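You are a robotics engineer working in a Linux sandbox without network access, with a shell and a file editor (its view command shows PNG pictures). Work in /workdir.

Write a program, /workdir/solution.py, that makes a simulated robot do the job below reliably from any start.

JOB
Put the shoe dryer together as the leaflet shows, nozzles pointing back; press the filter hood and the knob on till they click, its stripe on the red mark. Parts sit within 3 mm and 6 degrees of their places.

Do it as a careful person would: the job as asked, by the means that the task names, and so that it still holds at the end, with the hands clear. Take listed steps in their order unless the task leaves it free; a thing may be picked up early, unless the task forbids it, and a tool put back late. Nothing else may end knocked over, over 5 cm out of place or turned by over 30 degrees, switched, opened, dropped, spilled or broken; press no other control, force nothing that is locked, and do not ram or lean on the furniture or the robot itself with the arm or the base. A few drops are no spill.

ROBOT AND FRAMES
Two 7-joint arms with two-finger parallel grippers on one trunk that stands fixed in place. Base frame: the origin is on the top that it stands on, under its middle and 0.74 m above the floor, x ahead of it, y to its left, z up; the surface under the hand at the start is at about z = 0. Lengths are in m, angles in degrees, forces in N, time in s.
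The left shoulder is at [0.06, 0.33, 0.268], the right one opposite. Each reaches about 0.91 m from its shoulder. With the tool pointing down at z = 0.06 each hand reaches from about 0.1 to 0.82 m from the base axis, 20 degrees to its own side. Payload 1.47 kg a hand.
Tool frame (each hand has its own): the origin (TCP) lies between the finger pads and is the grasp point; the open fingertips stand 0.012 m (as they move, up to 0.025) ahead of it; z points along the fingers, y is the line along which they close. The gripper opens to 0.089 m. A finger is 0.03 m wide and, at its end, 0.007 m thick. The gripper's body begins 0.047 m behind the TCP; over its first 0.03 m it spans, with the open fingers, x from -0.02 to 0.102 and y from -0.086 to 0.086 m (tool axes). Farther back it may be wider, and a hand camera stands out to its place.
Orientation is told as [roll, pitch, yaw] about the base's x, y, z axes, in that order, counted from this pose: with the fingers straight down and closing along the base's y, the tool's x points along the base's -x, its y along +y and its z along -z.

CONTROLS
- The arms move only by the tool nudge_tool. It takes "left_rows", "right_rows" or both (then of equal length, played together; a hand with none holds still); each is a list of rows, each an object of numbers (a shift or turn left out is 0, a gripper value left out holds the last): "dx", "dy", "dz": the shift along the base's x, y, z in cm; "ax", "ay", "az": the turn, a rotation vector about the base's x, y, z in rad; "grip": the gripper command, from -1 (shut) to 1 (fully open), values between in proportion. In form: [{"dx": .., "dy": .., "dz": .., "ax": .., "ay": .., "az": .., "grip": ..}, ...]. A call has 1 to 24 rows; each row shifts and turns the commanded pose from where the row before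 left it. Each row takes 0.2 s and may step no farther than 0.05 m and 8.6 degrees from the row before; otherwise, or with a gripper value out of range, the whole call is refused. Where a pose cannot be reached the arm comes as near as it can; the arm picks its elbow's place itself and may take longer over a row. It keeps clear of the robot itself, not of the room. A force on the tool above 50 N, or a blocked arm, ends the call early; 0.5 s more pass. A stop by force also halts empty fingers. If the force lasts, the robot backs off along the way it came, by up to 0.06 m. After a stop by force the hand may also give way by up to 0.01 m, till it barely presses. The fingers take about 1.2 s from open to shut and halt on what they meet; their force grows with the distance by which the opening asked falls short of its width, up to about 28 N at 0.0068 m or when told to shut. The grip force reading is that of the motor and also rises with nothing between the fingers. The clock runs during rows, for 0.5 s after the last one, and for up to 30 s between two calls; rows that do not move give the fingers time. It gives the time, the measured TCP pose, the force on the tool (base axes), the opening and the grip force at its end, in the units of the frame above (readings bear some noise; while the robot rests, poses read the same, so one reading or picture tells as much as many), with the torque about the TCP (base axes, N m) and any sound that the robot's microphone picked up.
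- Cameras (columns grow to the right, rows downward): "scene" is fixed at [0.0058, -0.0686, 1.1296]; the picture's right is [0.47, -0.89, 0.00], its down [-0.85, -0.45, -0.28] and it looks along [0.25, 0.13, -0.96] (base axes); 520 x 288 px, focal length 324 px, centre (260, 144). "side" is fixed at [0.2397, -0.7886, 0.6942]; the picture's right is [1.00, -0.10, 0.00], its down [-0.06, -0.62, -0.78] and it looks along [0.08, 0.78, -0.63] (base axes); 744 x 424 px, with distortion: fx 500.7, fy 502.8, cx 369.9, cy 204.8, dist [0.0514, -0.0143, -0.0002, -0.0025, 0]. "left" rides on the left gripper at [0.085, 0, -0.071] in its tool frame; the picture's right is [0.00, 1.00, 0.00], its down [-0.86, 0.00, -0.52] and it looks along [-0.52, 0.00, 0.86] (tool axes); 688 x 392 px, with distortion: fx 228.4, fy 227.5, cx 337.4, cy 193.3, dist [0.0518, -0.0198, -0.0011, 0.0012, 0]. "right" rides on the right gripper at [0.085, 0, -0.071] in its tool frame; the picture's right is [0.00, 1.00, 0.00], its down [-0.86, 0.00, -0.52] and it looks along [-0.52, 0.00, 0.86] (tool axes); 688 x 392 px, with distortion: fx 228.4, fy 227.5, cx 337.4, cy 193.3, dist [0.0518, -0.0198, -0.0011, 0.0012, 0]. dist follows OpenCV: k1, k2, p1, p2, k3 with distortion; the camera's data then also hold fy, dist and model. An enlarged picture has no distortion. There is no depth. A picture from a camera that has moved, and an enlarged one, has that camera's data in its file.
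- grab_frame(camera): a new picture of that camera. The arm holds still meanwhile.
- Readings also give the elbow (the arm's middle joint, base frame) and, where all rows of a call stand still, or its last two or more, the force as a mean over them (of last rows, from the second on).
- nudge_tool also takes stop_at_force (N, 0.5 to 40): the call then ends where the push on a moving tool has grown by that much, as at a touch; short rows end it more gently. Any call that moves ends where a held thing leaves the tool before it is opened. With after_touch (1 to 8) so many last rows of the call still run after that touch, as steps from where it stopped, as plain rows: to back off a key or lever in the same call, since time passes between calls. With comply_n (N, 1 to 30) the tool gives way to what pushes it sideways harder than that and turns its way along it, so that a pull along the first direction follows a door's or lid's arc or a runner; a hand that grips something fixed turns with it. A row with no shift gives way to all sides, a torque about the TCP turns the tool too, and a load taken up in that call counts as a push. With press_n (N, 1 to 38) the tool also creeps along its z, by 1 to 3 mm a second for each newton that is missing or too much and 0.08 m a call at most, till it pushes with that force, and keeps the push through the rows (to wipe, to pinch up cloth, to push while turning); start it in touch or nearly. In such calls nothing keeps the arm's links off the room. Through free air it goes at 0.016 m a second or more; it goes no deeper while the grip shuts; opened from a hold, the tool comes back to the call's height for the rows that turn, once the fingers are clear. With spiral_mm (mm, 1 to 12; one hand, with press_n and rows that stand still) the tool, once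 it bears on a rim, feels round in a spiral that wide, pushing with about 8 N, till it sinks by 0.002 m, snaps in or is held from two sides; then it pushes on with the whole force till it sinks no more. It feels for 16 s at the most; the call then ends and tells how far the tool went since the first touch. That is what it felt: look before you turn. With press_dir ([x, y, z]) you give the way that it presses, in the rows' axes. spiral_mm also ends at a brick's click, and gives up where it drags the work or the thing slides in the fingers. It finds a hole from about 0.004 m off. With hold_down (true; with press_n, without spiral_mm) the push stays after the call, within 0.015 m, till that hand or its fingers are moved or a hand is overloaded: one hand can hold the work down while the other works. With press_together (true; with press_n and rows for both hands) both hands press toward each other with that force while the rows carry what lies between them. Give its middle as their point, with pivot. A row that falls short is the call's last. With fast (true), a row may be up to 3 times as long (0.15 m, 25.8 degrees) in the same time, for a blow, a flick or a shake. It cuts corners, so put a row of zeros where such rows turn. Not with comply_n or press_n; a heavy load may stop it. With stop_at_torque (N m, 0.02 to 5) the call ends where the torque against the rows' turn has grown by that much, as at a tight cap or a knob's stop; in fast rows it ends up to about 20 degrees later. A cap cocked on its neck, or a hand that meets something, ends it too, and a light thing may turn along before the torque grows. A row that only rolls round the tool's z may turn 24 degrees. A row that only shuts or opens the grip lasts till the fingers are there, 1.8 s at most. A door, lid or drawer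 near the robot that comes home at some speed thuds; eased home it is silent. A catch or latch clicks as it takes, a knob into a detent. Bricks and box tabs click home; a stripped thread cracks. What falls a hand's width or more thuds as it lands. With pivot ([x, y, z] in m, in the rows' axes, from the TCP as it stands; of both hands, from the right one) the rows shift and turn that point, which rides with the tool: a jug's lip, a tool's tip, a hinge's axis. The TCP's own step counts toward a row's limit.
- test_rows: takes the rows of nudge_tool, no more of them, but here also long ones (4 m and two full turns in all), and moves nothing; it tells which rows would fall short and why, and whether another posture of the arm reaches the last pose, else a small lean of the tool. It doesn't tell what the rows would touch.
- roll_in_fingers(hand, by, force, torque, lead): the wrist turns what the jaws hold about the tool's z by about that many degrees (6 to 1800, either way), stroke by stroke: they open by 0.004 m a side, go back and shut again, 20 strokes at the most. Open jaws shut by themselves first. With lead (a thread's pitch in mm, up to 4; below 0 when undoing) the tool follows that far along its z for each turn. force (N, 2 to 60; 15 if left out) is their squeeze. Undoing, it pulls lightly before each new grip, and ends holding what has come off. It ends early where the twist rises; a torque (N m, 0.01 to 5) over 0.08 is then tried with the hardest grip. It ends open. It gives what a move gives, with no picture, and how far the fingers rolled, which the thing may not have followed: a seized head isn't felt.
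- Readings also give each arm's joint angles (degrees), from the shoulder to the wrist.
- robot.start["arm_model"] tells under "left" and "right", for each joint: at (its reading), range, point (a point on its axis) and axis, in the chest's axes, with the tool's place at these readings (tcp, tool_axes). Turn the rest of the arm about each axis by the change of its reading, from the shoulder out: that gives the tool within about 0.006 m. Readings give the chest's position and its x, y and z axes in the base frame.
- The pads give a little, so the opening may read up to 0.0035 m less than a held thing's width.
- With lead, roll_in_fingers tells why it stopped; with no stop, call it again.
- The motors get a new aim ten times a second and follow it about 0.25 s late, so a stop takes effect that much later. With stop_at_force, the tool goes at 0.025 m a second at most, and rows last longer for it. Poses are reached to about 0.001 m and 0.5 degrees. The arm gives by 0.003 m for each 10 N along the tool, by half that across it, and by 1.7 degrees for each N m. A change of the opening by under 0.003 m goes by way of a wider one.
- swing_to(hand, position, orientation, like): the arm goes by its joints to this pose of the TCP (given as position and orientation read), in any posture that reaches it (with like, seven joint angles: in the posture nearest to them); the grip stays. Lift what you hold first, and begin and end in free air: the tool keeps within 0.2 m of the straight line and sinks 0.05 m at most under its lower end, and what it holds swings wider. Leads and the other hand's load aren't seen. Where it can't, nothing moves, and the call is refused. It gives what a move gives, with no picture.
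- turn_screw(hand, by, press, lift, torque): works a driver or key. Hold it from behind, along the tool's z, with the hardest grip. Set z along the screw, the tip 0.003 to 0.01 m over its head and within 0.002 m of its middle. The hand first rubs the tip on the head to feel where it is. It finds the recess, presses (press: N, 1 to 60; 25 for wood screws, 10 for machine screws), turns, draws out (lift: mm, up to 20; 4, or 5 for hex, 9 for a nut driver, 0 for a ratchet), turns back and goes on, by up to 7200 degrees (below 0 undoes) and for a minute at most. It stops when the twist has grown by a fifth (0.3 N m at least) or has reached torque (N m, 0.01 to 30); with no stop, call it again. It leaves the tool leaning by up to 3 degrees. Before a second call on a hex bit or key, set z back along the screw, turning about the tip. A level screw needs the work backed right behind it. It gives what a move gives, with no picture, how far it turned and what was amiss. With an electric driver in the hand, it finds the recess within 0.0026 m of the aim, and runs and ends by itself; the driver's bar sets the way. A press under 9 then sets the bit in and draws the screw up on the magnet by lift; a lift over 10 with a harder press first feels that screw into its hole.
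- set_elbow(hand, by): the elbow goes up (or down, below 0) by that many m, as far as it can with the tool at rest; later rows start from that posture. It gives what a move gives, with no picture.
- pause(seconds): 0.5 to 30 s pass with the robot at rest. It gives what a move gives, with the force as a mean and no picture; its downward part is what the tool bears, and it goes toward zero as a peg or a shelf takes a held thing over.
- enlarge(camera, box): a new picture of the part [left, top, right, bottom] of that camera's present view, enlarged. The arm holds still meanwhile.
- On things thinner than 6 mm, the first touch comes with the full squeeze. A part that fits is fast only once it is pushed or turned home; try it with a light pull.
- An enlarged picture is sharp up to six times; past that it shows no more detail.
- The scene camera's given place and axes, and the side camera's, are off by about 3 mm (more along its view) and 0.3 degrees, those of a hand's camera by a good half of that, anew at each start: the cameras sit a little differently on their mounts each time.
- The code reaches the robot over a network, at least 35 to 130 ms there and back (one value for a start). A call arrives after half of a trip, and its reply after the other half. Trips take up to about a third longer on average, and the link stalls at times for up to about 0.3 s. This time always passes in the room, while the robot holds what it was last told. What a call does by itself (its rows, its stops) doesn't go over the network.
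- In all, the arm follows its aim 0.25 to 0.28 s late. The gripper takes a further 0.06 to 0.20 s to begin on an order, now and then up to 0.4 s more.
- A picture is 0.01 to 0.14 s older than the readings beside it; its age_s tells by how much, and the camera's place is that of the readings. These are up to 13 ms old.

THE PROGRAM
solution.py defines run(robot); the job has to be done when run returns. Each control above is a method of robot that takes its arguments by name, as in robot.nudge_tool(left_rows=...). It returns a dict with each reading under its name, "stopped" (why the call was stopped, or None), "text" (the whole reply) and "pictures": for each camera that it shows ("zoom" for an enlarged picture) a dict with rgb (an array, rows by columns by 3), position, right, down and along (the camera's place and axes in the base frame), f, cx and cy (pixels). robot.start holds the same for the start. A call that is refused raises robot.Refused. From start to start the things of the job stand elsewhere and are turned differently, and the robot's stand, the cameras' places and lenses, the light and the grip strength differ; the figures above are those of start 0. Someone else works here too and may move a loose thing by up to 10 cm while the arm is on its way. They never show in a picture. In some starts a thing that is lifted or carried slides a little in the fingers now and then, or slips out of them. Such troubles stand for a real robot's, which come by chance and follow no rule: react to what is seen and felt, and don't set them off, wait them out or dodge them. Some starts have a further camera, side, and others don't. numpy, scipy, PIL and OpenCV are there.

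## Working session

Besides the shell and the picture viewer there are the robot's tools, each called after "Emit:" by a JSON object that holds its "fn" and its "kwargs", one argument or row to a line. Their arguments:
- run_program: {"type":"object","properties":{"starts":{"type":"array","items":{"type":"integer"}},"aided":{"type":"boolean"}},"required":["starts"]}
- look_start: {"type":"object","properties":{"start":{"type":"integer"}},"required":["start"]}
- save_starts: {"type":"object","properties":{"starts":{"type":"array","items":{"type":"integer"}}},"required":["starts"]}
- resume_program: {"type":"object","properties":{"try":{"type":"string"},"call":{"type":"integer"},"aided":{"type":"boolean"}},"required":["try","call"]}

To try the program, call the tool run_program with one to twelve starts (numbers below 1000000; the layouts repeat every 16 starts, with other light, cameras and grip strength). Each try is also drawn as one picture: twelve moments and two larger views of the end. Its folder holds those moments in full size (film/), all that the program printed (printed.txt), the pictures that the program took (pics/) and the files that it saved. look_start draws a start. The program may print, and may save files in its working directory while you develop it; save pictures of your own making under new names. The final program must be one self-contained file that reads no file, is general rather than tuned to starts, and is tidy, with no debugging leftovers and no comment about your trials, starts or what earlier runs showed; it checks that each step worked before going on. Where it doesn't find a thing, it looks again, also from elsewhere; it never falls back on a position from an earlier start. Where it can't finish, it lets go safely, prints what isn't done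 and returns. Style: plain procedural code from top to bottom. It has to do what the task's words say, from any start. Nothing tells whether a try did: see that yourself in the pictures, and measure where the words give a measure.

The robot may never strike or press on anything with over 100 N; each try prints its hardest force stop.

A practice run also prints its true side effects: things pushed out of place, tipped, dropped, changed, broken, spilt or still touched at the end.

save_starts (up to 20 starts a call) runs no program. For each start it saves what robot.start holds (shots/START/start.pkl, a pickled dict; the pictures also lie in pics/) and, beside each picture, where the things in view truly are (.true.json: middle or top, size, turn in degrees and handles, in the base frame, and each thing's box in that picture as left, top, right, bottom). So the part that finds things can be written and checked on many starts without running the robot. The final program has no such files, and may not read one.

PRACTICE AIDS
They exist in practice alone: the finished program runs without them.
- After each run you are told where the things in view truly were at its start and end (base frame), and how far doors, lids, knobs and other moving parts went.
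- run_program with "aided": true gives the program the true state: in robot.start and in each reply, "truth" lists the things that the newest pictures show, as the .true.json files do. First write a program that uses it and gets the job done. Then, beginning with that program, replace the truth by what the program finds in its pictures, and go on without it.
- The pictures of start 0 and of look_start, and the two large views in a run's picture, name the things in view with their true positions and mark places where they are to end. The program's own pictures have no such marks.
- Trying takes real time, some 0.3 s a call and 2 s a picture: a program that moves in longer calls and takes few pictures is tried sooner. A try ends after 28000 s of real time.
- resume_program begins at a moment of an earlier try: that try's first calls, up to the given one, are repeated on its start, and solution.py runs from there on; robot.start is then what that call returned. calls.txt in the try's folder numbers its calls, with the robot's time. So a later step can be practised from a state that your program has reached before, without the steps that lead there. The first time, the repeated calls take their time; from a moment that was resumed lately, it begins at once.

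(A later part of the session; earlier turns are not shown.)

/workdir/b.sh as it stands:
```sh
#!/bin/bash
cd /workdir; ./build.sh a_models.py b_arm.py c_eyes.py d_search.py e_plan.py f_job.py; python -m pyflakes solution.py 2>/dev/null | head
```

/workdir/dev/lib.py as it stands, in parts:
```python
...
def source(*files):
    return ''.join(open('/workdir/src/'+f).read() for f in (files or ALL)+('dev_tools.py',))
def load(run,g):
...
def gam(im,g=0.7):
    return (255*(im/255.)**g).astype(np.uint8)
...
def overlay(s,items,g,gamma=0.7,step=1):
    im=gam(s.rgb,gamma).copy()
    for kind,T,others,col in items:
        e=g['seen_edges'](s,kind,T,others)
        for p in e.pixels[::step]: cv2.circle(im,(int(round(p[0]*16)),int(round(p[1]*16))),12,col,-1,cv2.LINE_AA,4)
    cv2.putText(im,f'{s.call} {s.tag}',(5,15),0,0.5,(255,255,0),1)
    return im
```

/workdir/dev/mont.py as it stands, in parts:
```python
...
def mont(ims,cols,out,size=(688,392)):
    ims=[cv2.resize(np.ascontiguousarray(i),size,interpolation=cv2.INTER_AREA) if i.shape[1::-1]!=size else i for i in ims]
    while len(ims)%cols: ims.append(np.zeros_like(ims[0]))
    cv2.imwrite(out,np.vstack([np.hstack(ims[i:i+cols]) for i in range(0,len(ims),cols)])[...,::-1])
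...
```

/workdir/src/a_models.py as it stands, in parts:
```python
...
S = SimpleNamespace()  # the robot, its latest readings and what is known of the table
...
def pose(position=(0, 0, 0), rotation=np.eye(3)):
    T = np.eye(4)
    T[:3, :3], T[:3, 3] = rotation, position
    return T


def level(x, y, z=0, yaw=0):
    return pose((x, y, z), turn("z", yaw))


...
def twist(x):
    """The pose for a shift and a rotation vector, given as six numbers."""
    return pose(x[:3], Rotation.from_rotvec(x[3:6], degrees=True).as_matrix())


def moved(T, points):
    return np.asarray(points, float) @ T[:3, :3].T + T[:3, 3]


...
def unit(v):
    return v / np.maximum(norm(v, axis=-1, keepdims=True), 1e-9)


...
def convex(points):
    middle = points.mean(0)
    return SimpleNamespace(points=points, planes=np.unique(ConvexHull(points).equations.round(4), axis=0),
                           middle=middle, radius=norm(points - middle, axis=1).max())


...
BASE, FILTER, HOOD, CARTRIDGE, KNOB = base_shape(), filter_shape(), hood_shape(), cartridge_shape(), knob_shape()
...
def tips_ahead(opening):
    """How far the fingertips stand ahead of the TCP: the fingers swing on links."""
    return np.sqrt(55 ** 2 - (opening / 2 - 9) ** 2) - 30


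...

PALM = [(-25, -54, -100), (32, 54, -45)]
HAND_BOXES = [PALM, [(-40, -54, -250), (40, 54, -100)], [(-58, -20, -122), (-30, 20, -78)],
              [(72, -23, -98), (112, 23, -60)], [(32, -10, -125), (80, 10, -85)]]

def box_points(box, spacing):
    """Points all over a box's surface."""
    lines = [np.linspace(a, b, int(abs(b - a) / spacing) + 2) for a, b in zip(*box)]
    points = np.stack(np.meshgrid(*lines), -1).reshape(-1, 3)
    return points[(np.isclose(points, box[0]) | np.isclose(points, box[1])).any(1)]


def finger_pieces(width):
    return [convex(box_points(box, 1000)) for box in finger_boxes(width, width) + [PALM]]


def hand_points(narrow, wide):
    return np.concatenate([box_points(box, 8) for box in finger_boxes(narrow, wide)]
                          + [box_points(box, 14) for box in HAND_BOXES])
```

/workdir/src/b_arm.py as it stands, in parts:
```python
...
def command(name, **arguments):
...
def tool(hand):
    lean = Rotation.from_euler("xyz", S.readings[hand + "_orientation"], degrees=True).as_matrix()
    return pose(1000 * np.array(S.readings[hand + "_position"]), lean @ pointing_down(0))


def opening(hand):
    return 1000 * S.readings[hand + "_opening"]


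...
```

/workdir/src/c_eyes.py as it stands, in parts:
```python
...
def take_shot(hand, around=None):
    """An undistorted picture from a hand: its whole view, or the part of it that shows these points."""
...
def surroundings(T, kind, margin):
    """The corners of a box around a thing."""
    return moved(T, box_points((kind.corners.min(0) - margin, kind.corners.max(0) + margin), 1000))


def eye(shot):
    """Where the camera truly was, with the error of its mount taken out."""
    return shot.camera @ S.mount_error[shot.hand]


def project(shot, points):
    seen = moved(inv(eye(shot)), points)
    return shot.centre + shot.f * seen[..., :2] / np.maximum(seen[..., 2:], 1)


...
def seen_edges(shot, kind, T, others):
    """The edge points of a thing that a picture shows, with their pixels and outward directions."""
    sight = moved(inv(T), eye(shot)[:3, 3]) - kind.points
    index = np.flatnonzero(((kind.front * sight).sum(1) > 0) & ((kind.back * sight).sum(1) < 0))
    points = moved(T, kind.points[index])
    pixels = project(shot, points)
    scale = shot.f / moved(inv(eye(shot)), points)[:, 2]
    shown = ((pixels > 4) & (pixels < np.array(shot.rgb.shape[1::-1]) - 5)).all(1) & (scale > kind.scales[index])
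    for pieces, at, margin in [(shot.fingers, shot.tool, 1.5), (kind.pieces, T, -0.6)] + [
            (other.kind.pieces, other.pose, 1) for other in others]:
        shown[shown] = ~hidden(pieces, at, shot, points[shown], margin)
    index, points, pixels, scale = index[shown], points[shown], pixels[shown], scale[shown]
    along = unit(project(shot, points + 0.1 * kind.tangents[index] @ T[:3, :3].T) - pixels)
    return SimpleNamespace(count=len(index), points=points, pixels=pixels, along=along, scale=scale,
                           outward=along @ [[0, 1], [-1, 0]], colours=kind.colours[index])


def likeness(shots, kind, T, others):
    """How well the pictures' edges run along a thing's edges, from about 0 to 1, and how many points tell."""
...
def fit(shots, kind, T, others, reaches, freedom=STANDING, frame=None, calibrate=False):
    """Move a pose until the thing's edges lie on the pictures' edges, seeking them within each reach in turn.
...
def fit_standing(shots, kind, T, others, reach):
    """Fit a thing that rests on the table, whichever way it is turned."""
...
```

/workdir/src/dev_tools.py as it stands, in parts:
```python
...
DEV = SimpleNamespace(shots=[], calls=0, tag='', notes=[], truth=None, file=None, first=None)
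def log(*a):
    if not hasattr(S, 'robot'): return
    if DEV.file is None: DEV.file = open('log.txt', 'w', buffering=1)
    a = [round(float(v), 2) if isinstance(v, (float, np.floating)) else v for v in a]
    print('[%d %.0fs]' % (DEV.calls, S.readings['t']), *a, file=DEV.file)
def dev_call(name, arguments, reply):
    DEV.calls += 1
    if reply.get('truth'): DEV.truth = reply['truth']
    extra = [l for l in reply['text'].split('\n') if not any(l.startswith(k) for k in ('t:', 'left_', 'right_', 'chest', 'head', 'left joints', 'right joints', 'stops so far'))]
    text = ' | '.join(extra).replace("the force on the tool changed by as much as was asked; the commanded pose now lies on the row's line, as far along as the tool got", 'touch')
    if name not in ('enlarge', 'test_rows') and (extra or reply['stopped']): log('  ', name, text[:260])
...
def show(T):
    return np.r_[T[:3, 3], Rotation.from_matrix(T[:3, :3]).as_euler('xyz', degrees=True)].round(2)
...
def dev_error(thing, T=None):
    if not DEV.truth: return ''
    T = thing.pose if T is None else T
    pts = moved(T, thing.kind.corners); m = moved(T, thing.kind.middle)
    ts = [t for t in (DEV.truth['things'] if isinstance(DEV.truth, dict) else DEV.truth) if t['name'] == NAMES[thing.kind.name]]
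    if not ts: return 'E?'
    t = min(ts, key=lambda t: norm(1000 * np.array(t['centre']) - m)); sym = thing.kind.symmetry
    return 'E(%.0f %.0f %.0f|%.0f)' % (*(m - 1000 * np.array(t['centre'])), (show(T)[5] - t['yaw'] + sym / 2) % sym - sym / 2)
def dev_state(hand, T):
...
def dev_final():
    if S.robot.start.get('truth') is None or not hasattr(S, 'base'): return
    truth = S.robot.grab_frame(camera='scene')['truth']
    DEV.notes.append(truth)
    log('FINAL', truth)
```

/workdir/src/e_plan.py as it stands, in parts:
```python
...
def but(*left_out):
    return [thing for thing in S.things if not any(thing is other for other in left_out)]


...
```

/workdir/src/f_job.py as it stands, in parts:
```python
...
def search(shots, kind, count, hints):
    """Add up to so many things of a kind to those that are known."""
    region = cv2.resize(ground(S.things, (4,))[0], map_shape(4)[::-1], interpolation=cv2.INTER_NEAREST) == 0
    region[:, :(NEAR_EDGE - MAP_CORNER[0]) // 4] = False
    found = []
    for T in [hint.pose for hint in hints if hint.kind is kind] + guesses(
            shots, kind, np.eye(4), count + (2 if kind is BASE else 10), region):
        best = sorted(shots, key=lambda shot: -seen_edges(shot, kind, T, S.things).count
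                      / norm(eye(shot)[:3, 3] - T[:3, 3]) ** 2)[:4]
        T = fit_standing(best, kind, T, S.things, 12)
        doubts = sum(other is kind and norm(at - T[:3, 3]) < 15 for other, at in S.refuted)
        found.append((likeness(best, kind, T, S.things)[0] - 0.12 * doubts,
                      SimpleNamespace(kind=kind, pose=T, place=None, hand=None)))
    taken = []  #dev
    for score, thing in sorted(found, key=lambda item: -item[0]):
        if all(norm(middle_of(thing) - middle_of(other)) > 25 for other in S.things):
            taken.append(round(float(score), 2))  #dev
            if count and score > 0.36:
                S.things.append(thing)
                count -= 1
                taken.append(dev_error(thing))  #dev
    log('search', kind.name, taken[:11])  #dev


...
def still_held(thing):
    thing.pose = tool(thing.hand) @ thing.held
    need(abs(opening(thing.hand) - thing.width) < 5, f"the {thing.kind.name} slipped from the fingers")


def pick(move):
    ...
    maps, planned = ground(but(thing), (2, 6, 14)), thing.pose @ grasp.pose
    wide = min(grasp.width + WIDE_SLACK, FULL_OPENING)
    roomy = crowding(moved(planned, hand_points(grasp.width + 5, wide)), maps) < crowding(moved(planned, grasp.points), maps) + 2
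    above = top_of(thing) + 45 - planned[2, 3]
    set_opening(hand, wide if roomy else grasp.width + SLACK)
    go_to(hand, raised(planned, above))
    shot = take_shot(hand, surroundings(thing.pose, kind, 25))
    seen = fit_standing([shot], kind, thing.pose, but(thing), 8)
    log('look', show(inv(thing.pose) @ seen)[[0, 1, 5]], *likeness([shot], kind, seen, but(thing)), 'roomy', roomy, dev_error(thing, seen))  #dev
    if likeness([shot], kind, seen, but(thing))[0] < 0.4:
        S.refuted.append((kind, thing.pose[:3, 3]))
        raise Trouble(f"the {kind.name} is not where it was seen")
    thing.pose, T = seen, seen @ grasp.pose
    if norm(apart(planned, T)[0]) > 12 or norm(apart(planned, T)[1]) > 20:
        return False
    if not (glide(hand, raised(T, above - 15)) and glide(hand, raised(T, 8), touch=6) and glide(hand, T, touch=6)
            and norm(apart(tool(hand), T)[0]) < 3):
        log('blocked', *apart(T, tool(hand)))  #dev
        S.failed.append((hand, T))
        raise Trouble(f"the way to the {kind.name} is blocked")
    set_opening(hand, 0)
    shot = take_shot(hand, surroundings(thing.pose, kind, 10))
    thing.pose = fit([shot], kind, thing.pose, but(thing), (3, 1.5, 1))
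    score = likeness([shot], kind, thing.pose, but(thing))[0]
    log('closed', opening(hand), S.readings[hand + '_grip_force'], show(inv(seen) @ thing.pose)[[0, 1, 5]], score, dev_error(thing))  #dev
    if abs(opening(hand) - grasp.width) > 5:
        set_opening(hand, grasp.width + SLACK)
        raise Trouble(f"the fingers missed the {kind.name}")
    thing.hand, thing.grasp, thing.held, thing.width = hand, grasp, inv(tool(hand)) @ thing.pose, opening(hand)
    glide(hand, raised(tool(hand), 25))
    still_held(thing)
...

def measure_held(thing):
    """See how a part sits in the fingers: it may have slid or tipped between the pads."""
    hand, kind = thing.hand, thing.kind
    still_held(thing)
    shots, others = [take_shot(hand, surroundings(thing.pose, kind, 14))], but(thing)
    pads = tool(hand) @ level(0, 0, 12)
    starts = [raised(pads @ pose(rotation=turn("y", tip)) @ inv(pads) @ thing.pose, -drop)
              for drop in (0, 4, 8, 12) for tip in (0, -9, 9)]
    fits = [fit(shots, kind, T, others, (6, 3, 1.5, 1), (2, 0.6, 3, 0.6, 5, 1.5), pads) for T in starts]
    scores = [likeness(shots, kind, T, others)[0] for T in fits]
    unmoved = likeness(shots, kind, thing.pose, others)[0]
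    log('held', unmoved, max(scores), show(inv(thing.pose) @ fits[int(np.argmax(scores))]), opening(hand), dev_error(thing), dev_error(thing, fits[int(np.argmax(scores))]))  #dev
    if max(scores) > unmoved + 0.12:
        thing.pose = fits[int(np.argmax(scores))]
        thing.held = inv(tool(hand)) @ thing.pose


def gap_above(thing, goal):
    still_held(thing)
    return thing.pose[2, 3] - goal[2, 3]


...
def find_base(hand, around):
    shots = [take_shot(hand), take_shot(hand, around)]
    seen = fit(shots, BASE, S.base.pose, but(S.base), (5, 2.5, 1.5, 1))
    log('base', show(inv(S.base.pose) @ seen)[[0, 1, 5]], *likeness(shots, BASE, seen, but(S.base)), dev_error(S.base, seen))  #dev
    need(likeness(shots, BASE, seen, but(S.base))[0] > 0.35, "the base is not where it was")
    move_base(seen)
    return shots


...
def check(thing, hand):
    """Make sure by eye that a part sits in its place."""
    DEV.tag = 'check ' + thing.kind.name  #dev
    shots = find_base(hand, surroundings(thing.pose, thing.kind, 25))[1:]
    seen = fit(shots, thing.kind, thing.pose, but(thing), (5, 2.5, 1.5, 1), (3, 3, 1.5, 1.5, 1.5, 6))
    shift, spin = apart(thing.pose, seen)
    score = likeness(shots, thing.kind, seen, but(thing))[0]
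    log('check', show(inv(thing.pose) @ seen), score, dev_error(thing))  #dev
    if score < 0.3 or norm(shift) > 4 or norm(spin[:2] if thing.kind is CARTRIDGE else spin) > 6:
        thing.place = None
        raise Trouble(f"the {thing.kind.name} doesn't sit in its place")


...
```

View /workdir/pics/m.png

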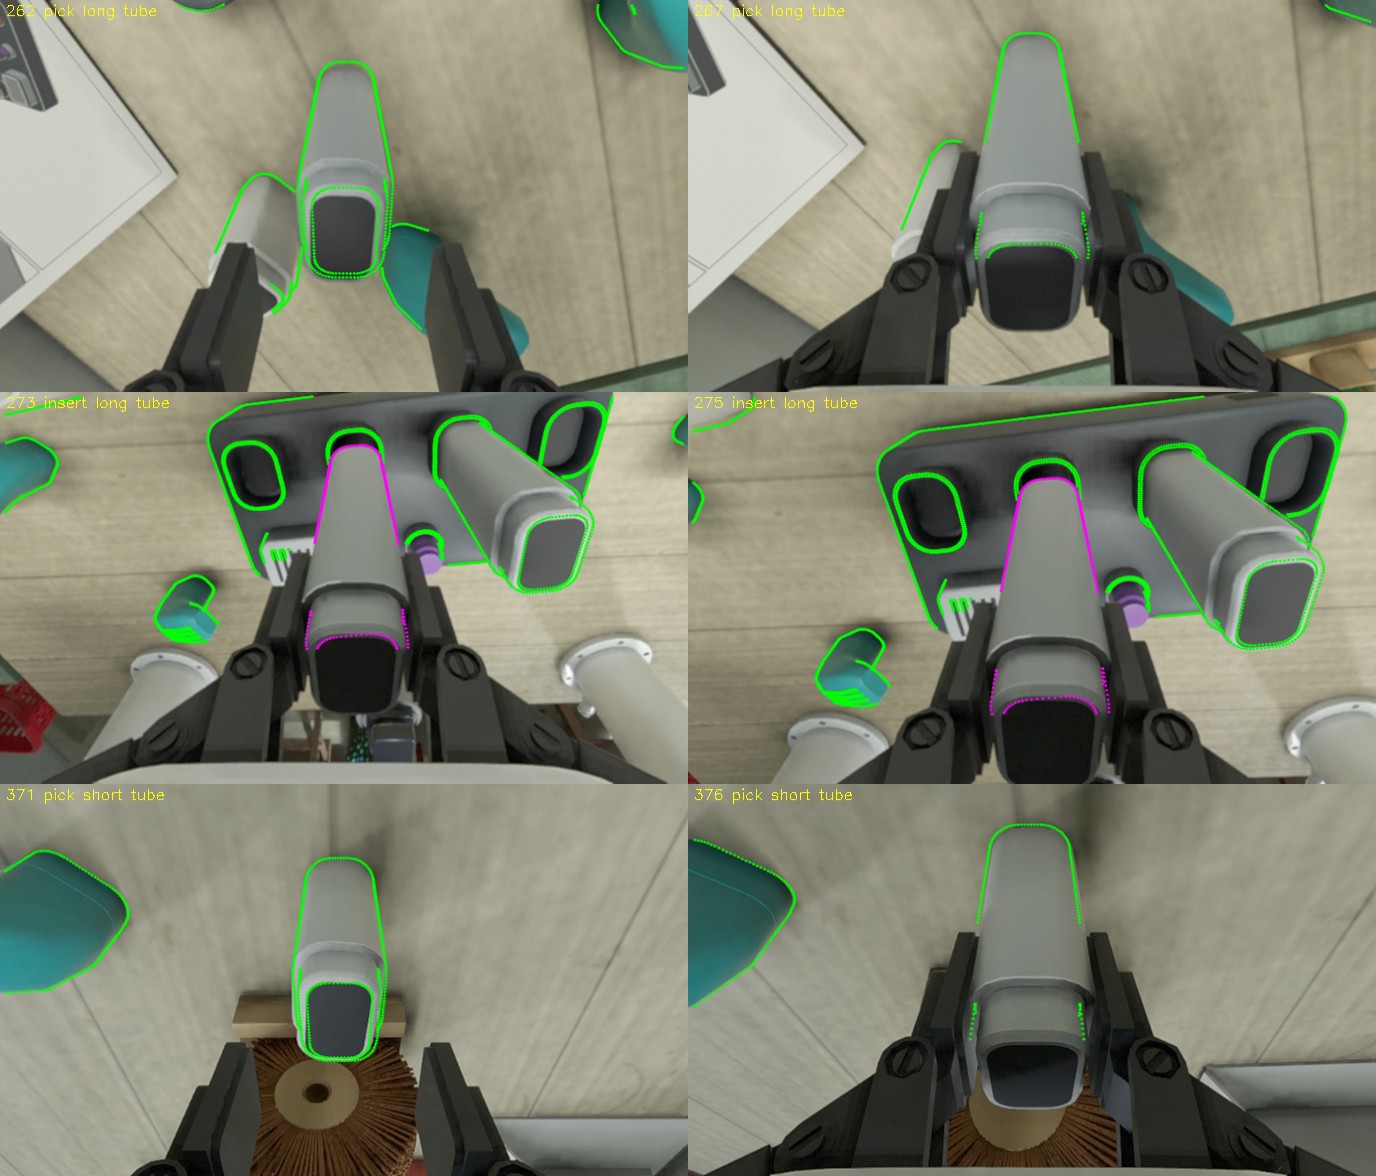

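```bash
cd /workdir && cat > dev/t_fing.py <<'EOF'
from lib import *
exec(source())
d=load('013_start4',globals())
def fp(w):
    t=tips_ahead(w); out=[convex(box_points(PALM,1000))]
    for s in (1,-1):
        out.append(convex(np.array([(x,s*(w/2+y),t-z) for x in (-15,15) for y,z in ((0,0),(7,0),(14,24),(0,40),(16,40))])))
        out.append(convex(np.array([(x,s*y,z) for x in (-15,15) for y,z in ((w/2+2,t-38),(w/2+12,t-31),(w/2+22,t-36),(w/2+36,t-52),(70,-55),(10,-58))])))
    return out
ims=[]
for c in (8,165,267,137,436,262):
    s=min(d['shots'],key=lambda s:abs(s.call-c))
    im=gam(s.rgb,0.5).copy()
    for p in fp(s.opening):
        q=project(s,moved(s.tool,p.points)); cv2.polylines(im,[cv2.convexHull(q.clip(-5000,5000).astype(np.int32))],True,(255,255,0),1)
    cv2.putText(im,'%.0f'%s.opening,(5,15),0,0.5,(255,0,0),1)
    ims.append(im)
mont(ims,2,'/workdir/pics/m.png')
EOF
cd dev; python t_fing.py
```

```text
(no output)
```

View /workdir/pics/m.png

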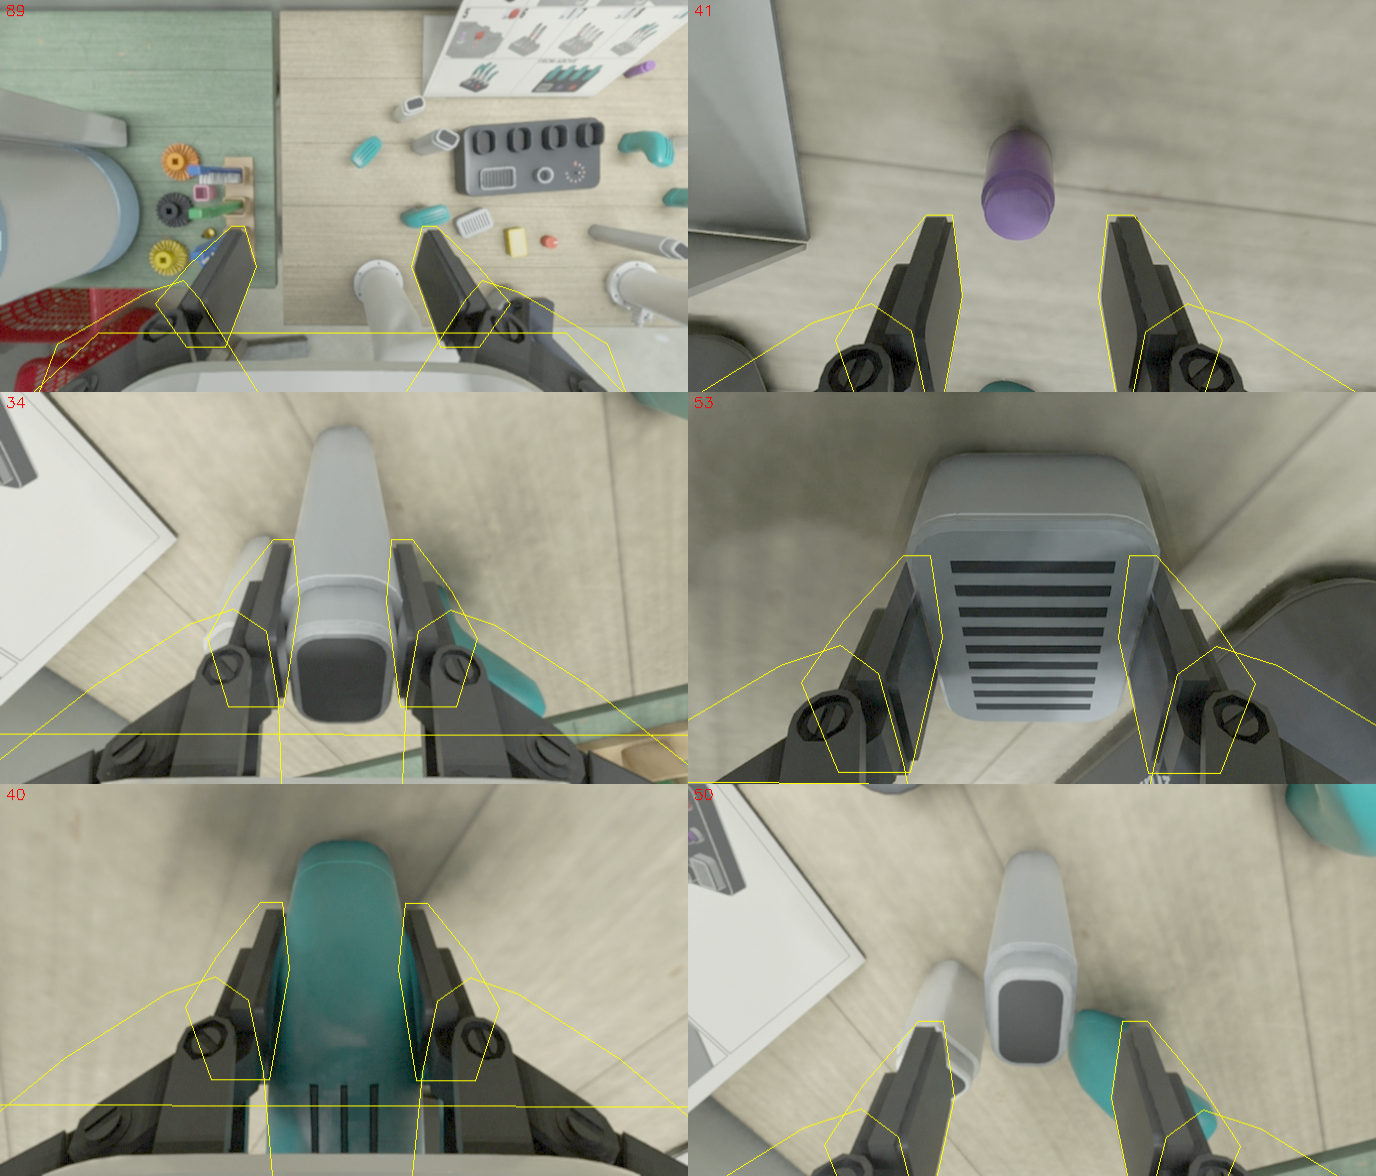

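```bash
cd /workdir && python - <<'EOF'
p='src/a_models.py'; s=open(p).read()
a=s.index("def finger_pieces"); b=s.index("def hand_points")
s=s[:a]+'''def finger_pieces(width):
    """The palm, the fingers and their links, as far as they block the hand camera's view."""
    half, tip = width / 2, tips_ahead(width)
    finger = [(half + 0.5, tip - 1), (half + 6, tip - 1), (half + 13, tip - 24), (half + 14, tip - 42), (half + 0.5, tip - 42)]
    link = [(half + 3, tip - 42), (half + 10, tip - 36), (half + 18, tip - 42), (half + 30, tip - 57), (60, -62), (18, -60)]
    return [convex(box_points([(-22, -54, -100), (23, 54, -48)], 1000))] + [
        convex(np.array([(x, side * y, z) for x in (-14.5, 14.5) for y, z in corners]))
        for corners in (finger, link) for side in (1, -1)]


'''+s[b:]
s=s.replace('''PALM = [(-25, -54, -100), (32, 54, -45)]
HAND_BOXES = [PALM, [(-40, -54, -250), (40, 54, -100)], [(-58, -20, -122), (-30, 20, -78)],
              [(72, -23, -98), (112, 23, -60)], [(32, -10, -125), (80, 10, -85)]]''','''HAND_BOXES = [[(-25, -54, -100), (32, 54, -45)], [(-40, -54, -250), (40, 54, -100)], [(-58, -20, -122), (-30, 20, -78)],
              [(72, -23, -98), (112, 23, -60)], [(32, -10, -125), (80, 10, -85)]]''')
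open(p,'w').write(s)
p='src/c_eyes.py'; s=open(p).read()
s=s.replace("(shot.fingers, shot.tool, 1.5)","(shot.fingers, shot.tool, 1.2)")
open(p,'w').write(s)
EOF
cat >> dev/lib.py <<'EOF'
def true_pose(s,thing,g):
    """truth for an upright thing"""
    ts=[t for t in (s.truth or []) if t['name']==g['NAMES'][thing.kind.name]]
    if not ts: return None,None
    m=g['moved'](thing.pose,thing.kind.middle)
    t=min(ts,key=lambda t:np.linalg.norm(1000*np.array(t['centre'])-m)); c=1000*np.array(t['centre'])
    sym=thing.kind.symmetry; y0=g['show'](thing.pose)[5]; yaw=y0+(t['yaw']-y0+sym/2)%sym-sym/2
    T=g['level'](c[0],c[1],c[2]-t['size'][2]*500,yaw)@g['level'](0,-21 if thing.kind.name=='nozzle' else 0)
    return T,t
EOF
cat > dev/t_held.py <<'EOF'
from lib import *
exec(source())
d=load(sys.argv[1],globals()); ims=[]; last=None
for s in d['shots']:
    S.things=s.things
    held=[t for t in s.things if t.hand]
    if not held or s.f<240 and last==s.call-1: last=s.call; continue
    if last==s.call-1: last=s.call; continue
    last=s.call
    t=held[0]; U,tr=true_pose(s,t,globals())
    if U is None or 280<s.call<312 or 344<s.call<354 or 520<s.call<549: continue
    pads=s.tool@level(0,0,12)
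    T=fit([s],t.kind,U,but(t),(4,2,1.5,1),(2,0.3,3,0,4,1),pads)
    T2=fit([s],t.kind,U,but(t),(4,2,1.5,1),(0.7,0.3,3,0,1,1),pads)
    print(s.call,t.kind.name,'tilt',tr['tilt'],'%.2f %d'%likeness([s],t.kind,T,but(t)),show(inv(pads)@T@inv(U)@pads),'%.2f'%likeness([s],t.kind,T2,but(t))[0],show(inv(pads)@T2@inv(U)@pads))
    if s.call in (178,209,241,336,442,479): ims.append(overlay(s,[(t.kind,T,but(t),(255,0,255))],globals(),0.6))
mont(ims,2,'/workdir/pics/m.png')
EOF
cd dev; python t_held.py 013_start4
```

```text
109 filter tilt 0 0.89 724 [-0.6 -0.7  0.  -0.   0.3 -0.4] 0.89 [-0.5 -0.7 -0.1 -0.   0.3 -0.4]
116 filter tilt 0 0.91 680 [ 0.3 -0.1 -0.7 -0.   0.2 -0.4] 0.91 [ 0.2 -0.1 -0.7 -0.   0.2 -0.4]
143 filter hood tilt 0 0.87 626 [-0.3  0.8 -0.6  0.  -0.1 -0.2] 0.87 [-0.3  0.8 -0.6  0.  -0.1 -0.2]
151 filter hood tilt 0 0.91 596 [-0.   0.4 -0.1  0.  -0.1 -0.1] 0.91 [-0.   0.4 -0.1  0.  -0.1 -0.1]
178 cartridge tilt 0 0.21 96 [-0.5  0.1 -0.6  0.  -1.2 -0. ] 0.20 [-0.2  0.  -1.   0.  -0.2  0. ]
185 cartridge tilt 1 0.15 57 [-0.1  0.  -0.5 -0.   0.1 -0. ] 0.15 [-0.   0.  -0.5 -0.   0.  -0. ]
209 knob tilt 0 0.53 116 [-0.7  0.5  1.1  0.  -0.  -0.1] 0.53 [-0.3  0.5  0.7  0.   0.  -0.1]
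216 knob tilt 0 0.43 84 [-0.7 -0.1  0.   0.   0.9  0.2] 0.42 [-0.1 -0.1 -0.3  0.   0.1  0.3]
241 long tube tilt 0 0.75 369 [-0.7  0.6  0.  -0.  -0.1  0.4] 0.74 [-0.5  0.6 -0.1 -0.  -0.1  0.4]
248 long tube tilt 0 0.73 286 [-1.2  0.   0.6 -0.   0.3 -0.9] 0.72 [-0.9  0.   0.4 -0.   0.2 -0.9]
273 long tube tilt 0 0.71 370 [ 0.1 -0.1 -0.  -0.  -0.3  1. ] 0.71 [ 0.1 -0.1  0.  -0.  -0.2  1.1]
312 long tube tilt 1 0.74 316 [-0.4 -0.6  0.3  0.  -0.2 -0.7] 0.73 [-0.2 -0.5  0.2  0.  -0.1 -0.8]
336 short tube tilt 0 0.71 284 [-0.6  0.2 -0.7  0.  -0.3 -0.2] 0.70 [-0.5  0.2 -0.8  0.  -0.3 -0.2]
344 short tube tilt 0 0.70 228 [ 0.1  0.2  0.1  0.   0.5 -0.1] 0.68 [ 0.1  0.2  0.   0.   0.4 -0.1]
354 short tube tilt 0 0.72 223 [-0.6  0.1  0.3  0.   1.6  0.1] 0.68 [-0.5  0.1 -0.1  0.   1.1 -0. ]
382 short tube tilt 0 0.73 295 [-0.   0.  -0.2 -0.  -1.4  0.4] 0.74 [-0.1  0.  -0.1 -0.  -1.3  0.4]
409 short tube tilt 0 0.74 282 [-0.7 -0.1 -0.4 -0.  -0.2  0.1] 0.74 [-0.6 -0.1 -0.5  0.  -0.3  0.1]
416 short tube tilt 0 0.73 209 [-0.7  0.3  0.7 -0.   1.  -0. ] 0.72 [-0.5  0.3  0.4 -0.   0.7 -0. ]
442 nozzle tilt 0 0.62 236 [-1.4 -0.1 -0.3  0.   0.7 -0.5] 0.61 [-0.8 -0.1 -0.8  0.  -0.  -0.5]
449 nozzle tilt 1 0.60 198 [-2.  -0.3 -0.1  0.  -0.  -0.7] 0.62 [-0.9 -0.3 -0.6  0.  -0.  -0.4]
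479 nozzle tilt 0 0.60 265 [-1.5 -0.1  0.5 -0.   0.2  0.6] 0.60 [-0.9 -0.1 -0.  -0.  -0.4  0.6]
486 nozzle tilt 0 0.58 229 [-2.  -0.1  0.6  0.  -1.1 -0.3] 0.60 [-1.2 -0.1  0.3  0.  -0.7 -0.1]
512 nozzle tilt 0 0.62 239 [-0.6  0.  -0.1  0.   0.3 -0.7] 0.62 [-0.4  0.  -0.2  0.   0.1 -0.6]
519 nozzle tilt 2 0.63 227 [-1.1  0.3 -0.5 -0.   1.4  0.1] 0.61 [-0.6  0.3 -0.9 -0.   0.5  0.2]
549 nozzle tilt 2 0.64 224 [-1.3 -0.1 -1.1 -0.   1.9 -0.1] 0.61 [-0.7 -0.1 -1.6 -0.   0.7 -0. ]
555 nozzle tilt 3 0.69 228 [-0.7  0.1 -0.3  0.   2.9  0.4] 0.65 [-0.3  0.1  1.  -0.   0.1  0.4]
```

View /workdir/pics/m.png

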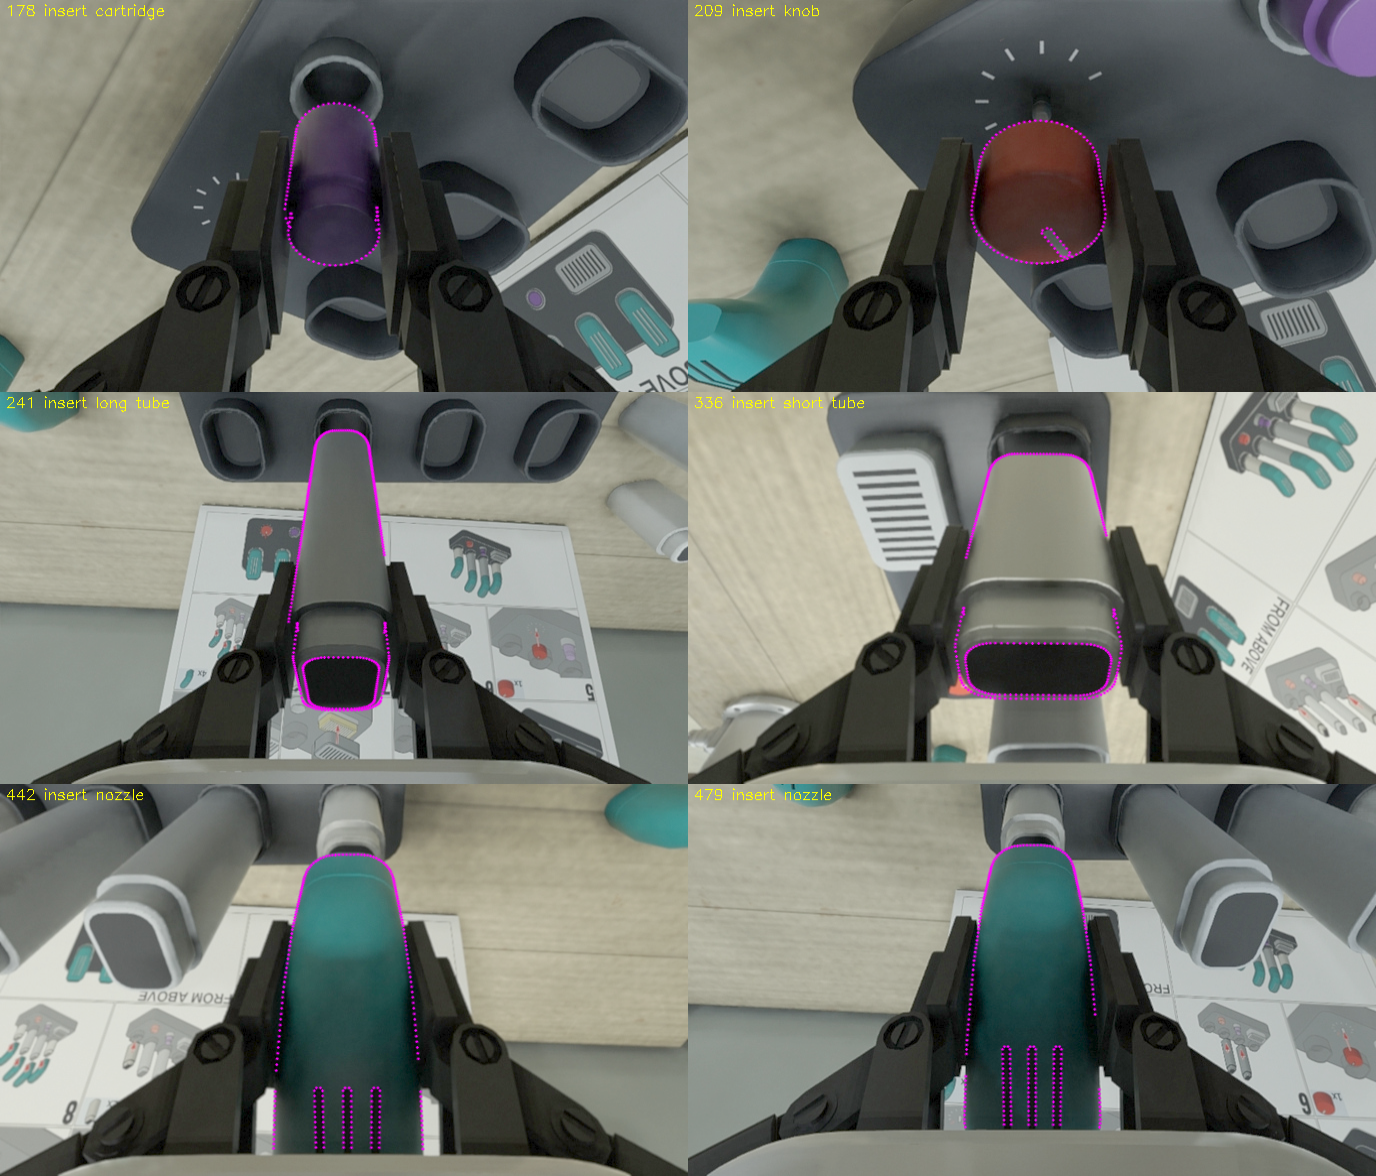

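```bash
cd /workdir && python - <<'EOF'
p='src/f_job.py'; s=open(p).read()
a=s.index("def measure_held"); b=s.index("def gap_above")
s=s[:a]+'''def between_pads(hand):
    """A frame in the middle of the grip whose y is the closing direction and whose z points down."""
    T = tool(hand)
    across = unit(np.cross(T[:3, 1], (0, 0, -1)))
    return pose(moved(T, (0, 0, 12)), np.c_[across, T[:3, 1], np.cross(across, T[:3, 1])])


def measure_held(thing):
    """See how a part sits in the fingers: it may have slid or tipped between the pads."""
    hand, kind = thing.hand, thing.kind
    still_held(thing)
    shots, others, pads = [take_shot(hand, surroundings(thing.pose, kind, 14))], but(thing), between_pads(hand)
    options = [(likeness(shots, kind, thing.pose, others)[0], thing.pose)]
    for tips, freedom, doubt in (((0,), (0.4, 0, 4, 0, 0.6, 0), 0.05), ((0, -9, 9), (2, 0.3, 3, 0, 5, 1), 0.11)):
        for T in (pads @ twist((0, 0, drop, 0, tip, 0)) @ inv(pads) @ thing.pose for drop in (0, 4, 8, 12) for tip in tips):
            T = fit(shots, kind, T, others, (5, 2.5, 1.5, 1), freedom, pads)
            options.append((likeness(shots, kind, T, others)[0] - doubt, T))
    old = thing.pose  #dev
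    thing.pose = max(options, key=lambda option: option[0])[1]
    thing.held = inv(tool(hand)) @ thing.pose
    log('held', options[0][0], max(o[0] for o in options[1:5]), max(o[0] for o in options[5:]), 'SLID' if old is not thing.pose else '', show(inv(pads) @ thing.pose @ inv(old) @ pads) if old is not thing.pose else '', opening(hand), dev_error(thing))  #dev


'''+s[b:]
s=s.replace("thing.pose = fit([shot], kind, thing.pose, but(thing), (3, 1.5, 1))","thing.pose = fit([shot], kind, thing.pose, but(thing), (3, 1.5, 1), (1, 1, 0, 0, 0, 1))")
s=s.replace("but(thing))[0] < 0.4:","but(thing))[0] < 0.33:").replace('but(S.base))[0] > 0.35,','but(S.base))[0] > 0.25,').replace("if score < 0.3 or","if score < 0.2 or")
s=s.replace('''        best = sorted(shots, key=lambda shot: -seen_edges(shot, kind, T, S.things).count
                      / norm(eye(shot)[:3, 3] - T[:3, 3]) ** 2)[:4]
        T = fit_standing(best, kind, T, S.things, 12)
        doubts = sum(other is kind and norm(at - T[:3, 3]) < 15 for other, at in S.refuted)
        found.append((likeness(best, kind, T, S.things)[0] - 0.12 * doubts,''','''        best = sorted(shots, key=lambda shot: -seen_edges(shot, kind, T, S.things).count
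                      / norm(eye(shot)[:3, 3] - T[:3, 3]) ** 2)[:4]
        T = fit_standing(best, kind, T, S.things, 12)
        others = S.things + [SimpleNamespace(kind=hint.kind, pose=T @ hint.place) for hint in hints if hint.place is not None]
        doubts = sum(other is kind and norm(at - T[:3, 3]) < 15 for other, at in S.refuted)
        found.append((likeness(best, kind, T, others)[0] - 0.12 * doubts,''')
s=s.replace("if count and score > 0.36:","if count and score > (0.22 if kind is BASE else 0.38):")
s=s.replace("""        log('look',""","""        log('look',""")
open(p,'w').write(s)
p='src/dev_tools.py'; s=open(p).read()
s=s.replace("""return 'E(%.0f %.0f %.0f|%.0f)' % (*(m - 1000 * np.array(t['centre'])), (show(T)[5] - t['yaw'] + sym / 2) % sym - sym / 2)""",
"""return 'E(%d %d %d|%d%s)' % (*(m - 1000 * np.array(t['centre'])).round(), round((show(T)[5] - t['yaw'] + sym / 2) % sym - sym / 2), ' tilt%d' % t['tilt'] if t['tilt'] else '')""")
s=s.replace("""    if reply.get('truth'): DEV.truth = reply['truth']""","""    if reply.get('truth'):
        DEV.truth = reply['truth']; DEV.notes.append((DEV.calls, DEV.tag, DEV.truth))""")
s=s.replace("""    truth = S.robot.grab_frame(camera='scene')['truth']
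    DEV.notes.append(truth)
    log('FINAL', truth)""","""    command('grab_frame', camera='scene')""")
s=s.replace("print('[%d %.0fs]' % (DEV.calls, S.readings['t'])","print('[%d %.0fs]' % (DEV.calls, S.readings['t'])")
open(p,'w').write(s)
EOF
./b.sh; grep search runs/013_start4/log.txt | sed -n '9,11p' | cut -c1-150
```

```text
ok 0.26
[613 962s] search base [0.21, 0.19, 0.1, 0.08]
[662 1039s] search base [0.22, 0.2, 0.1, 0.09]
[711 1114s] search base [0.22, 0.19, 0.1, 0.09]
```

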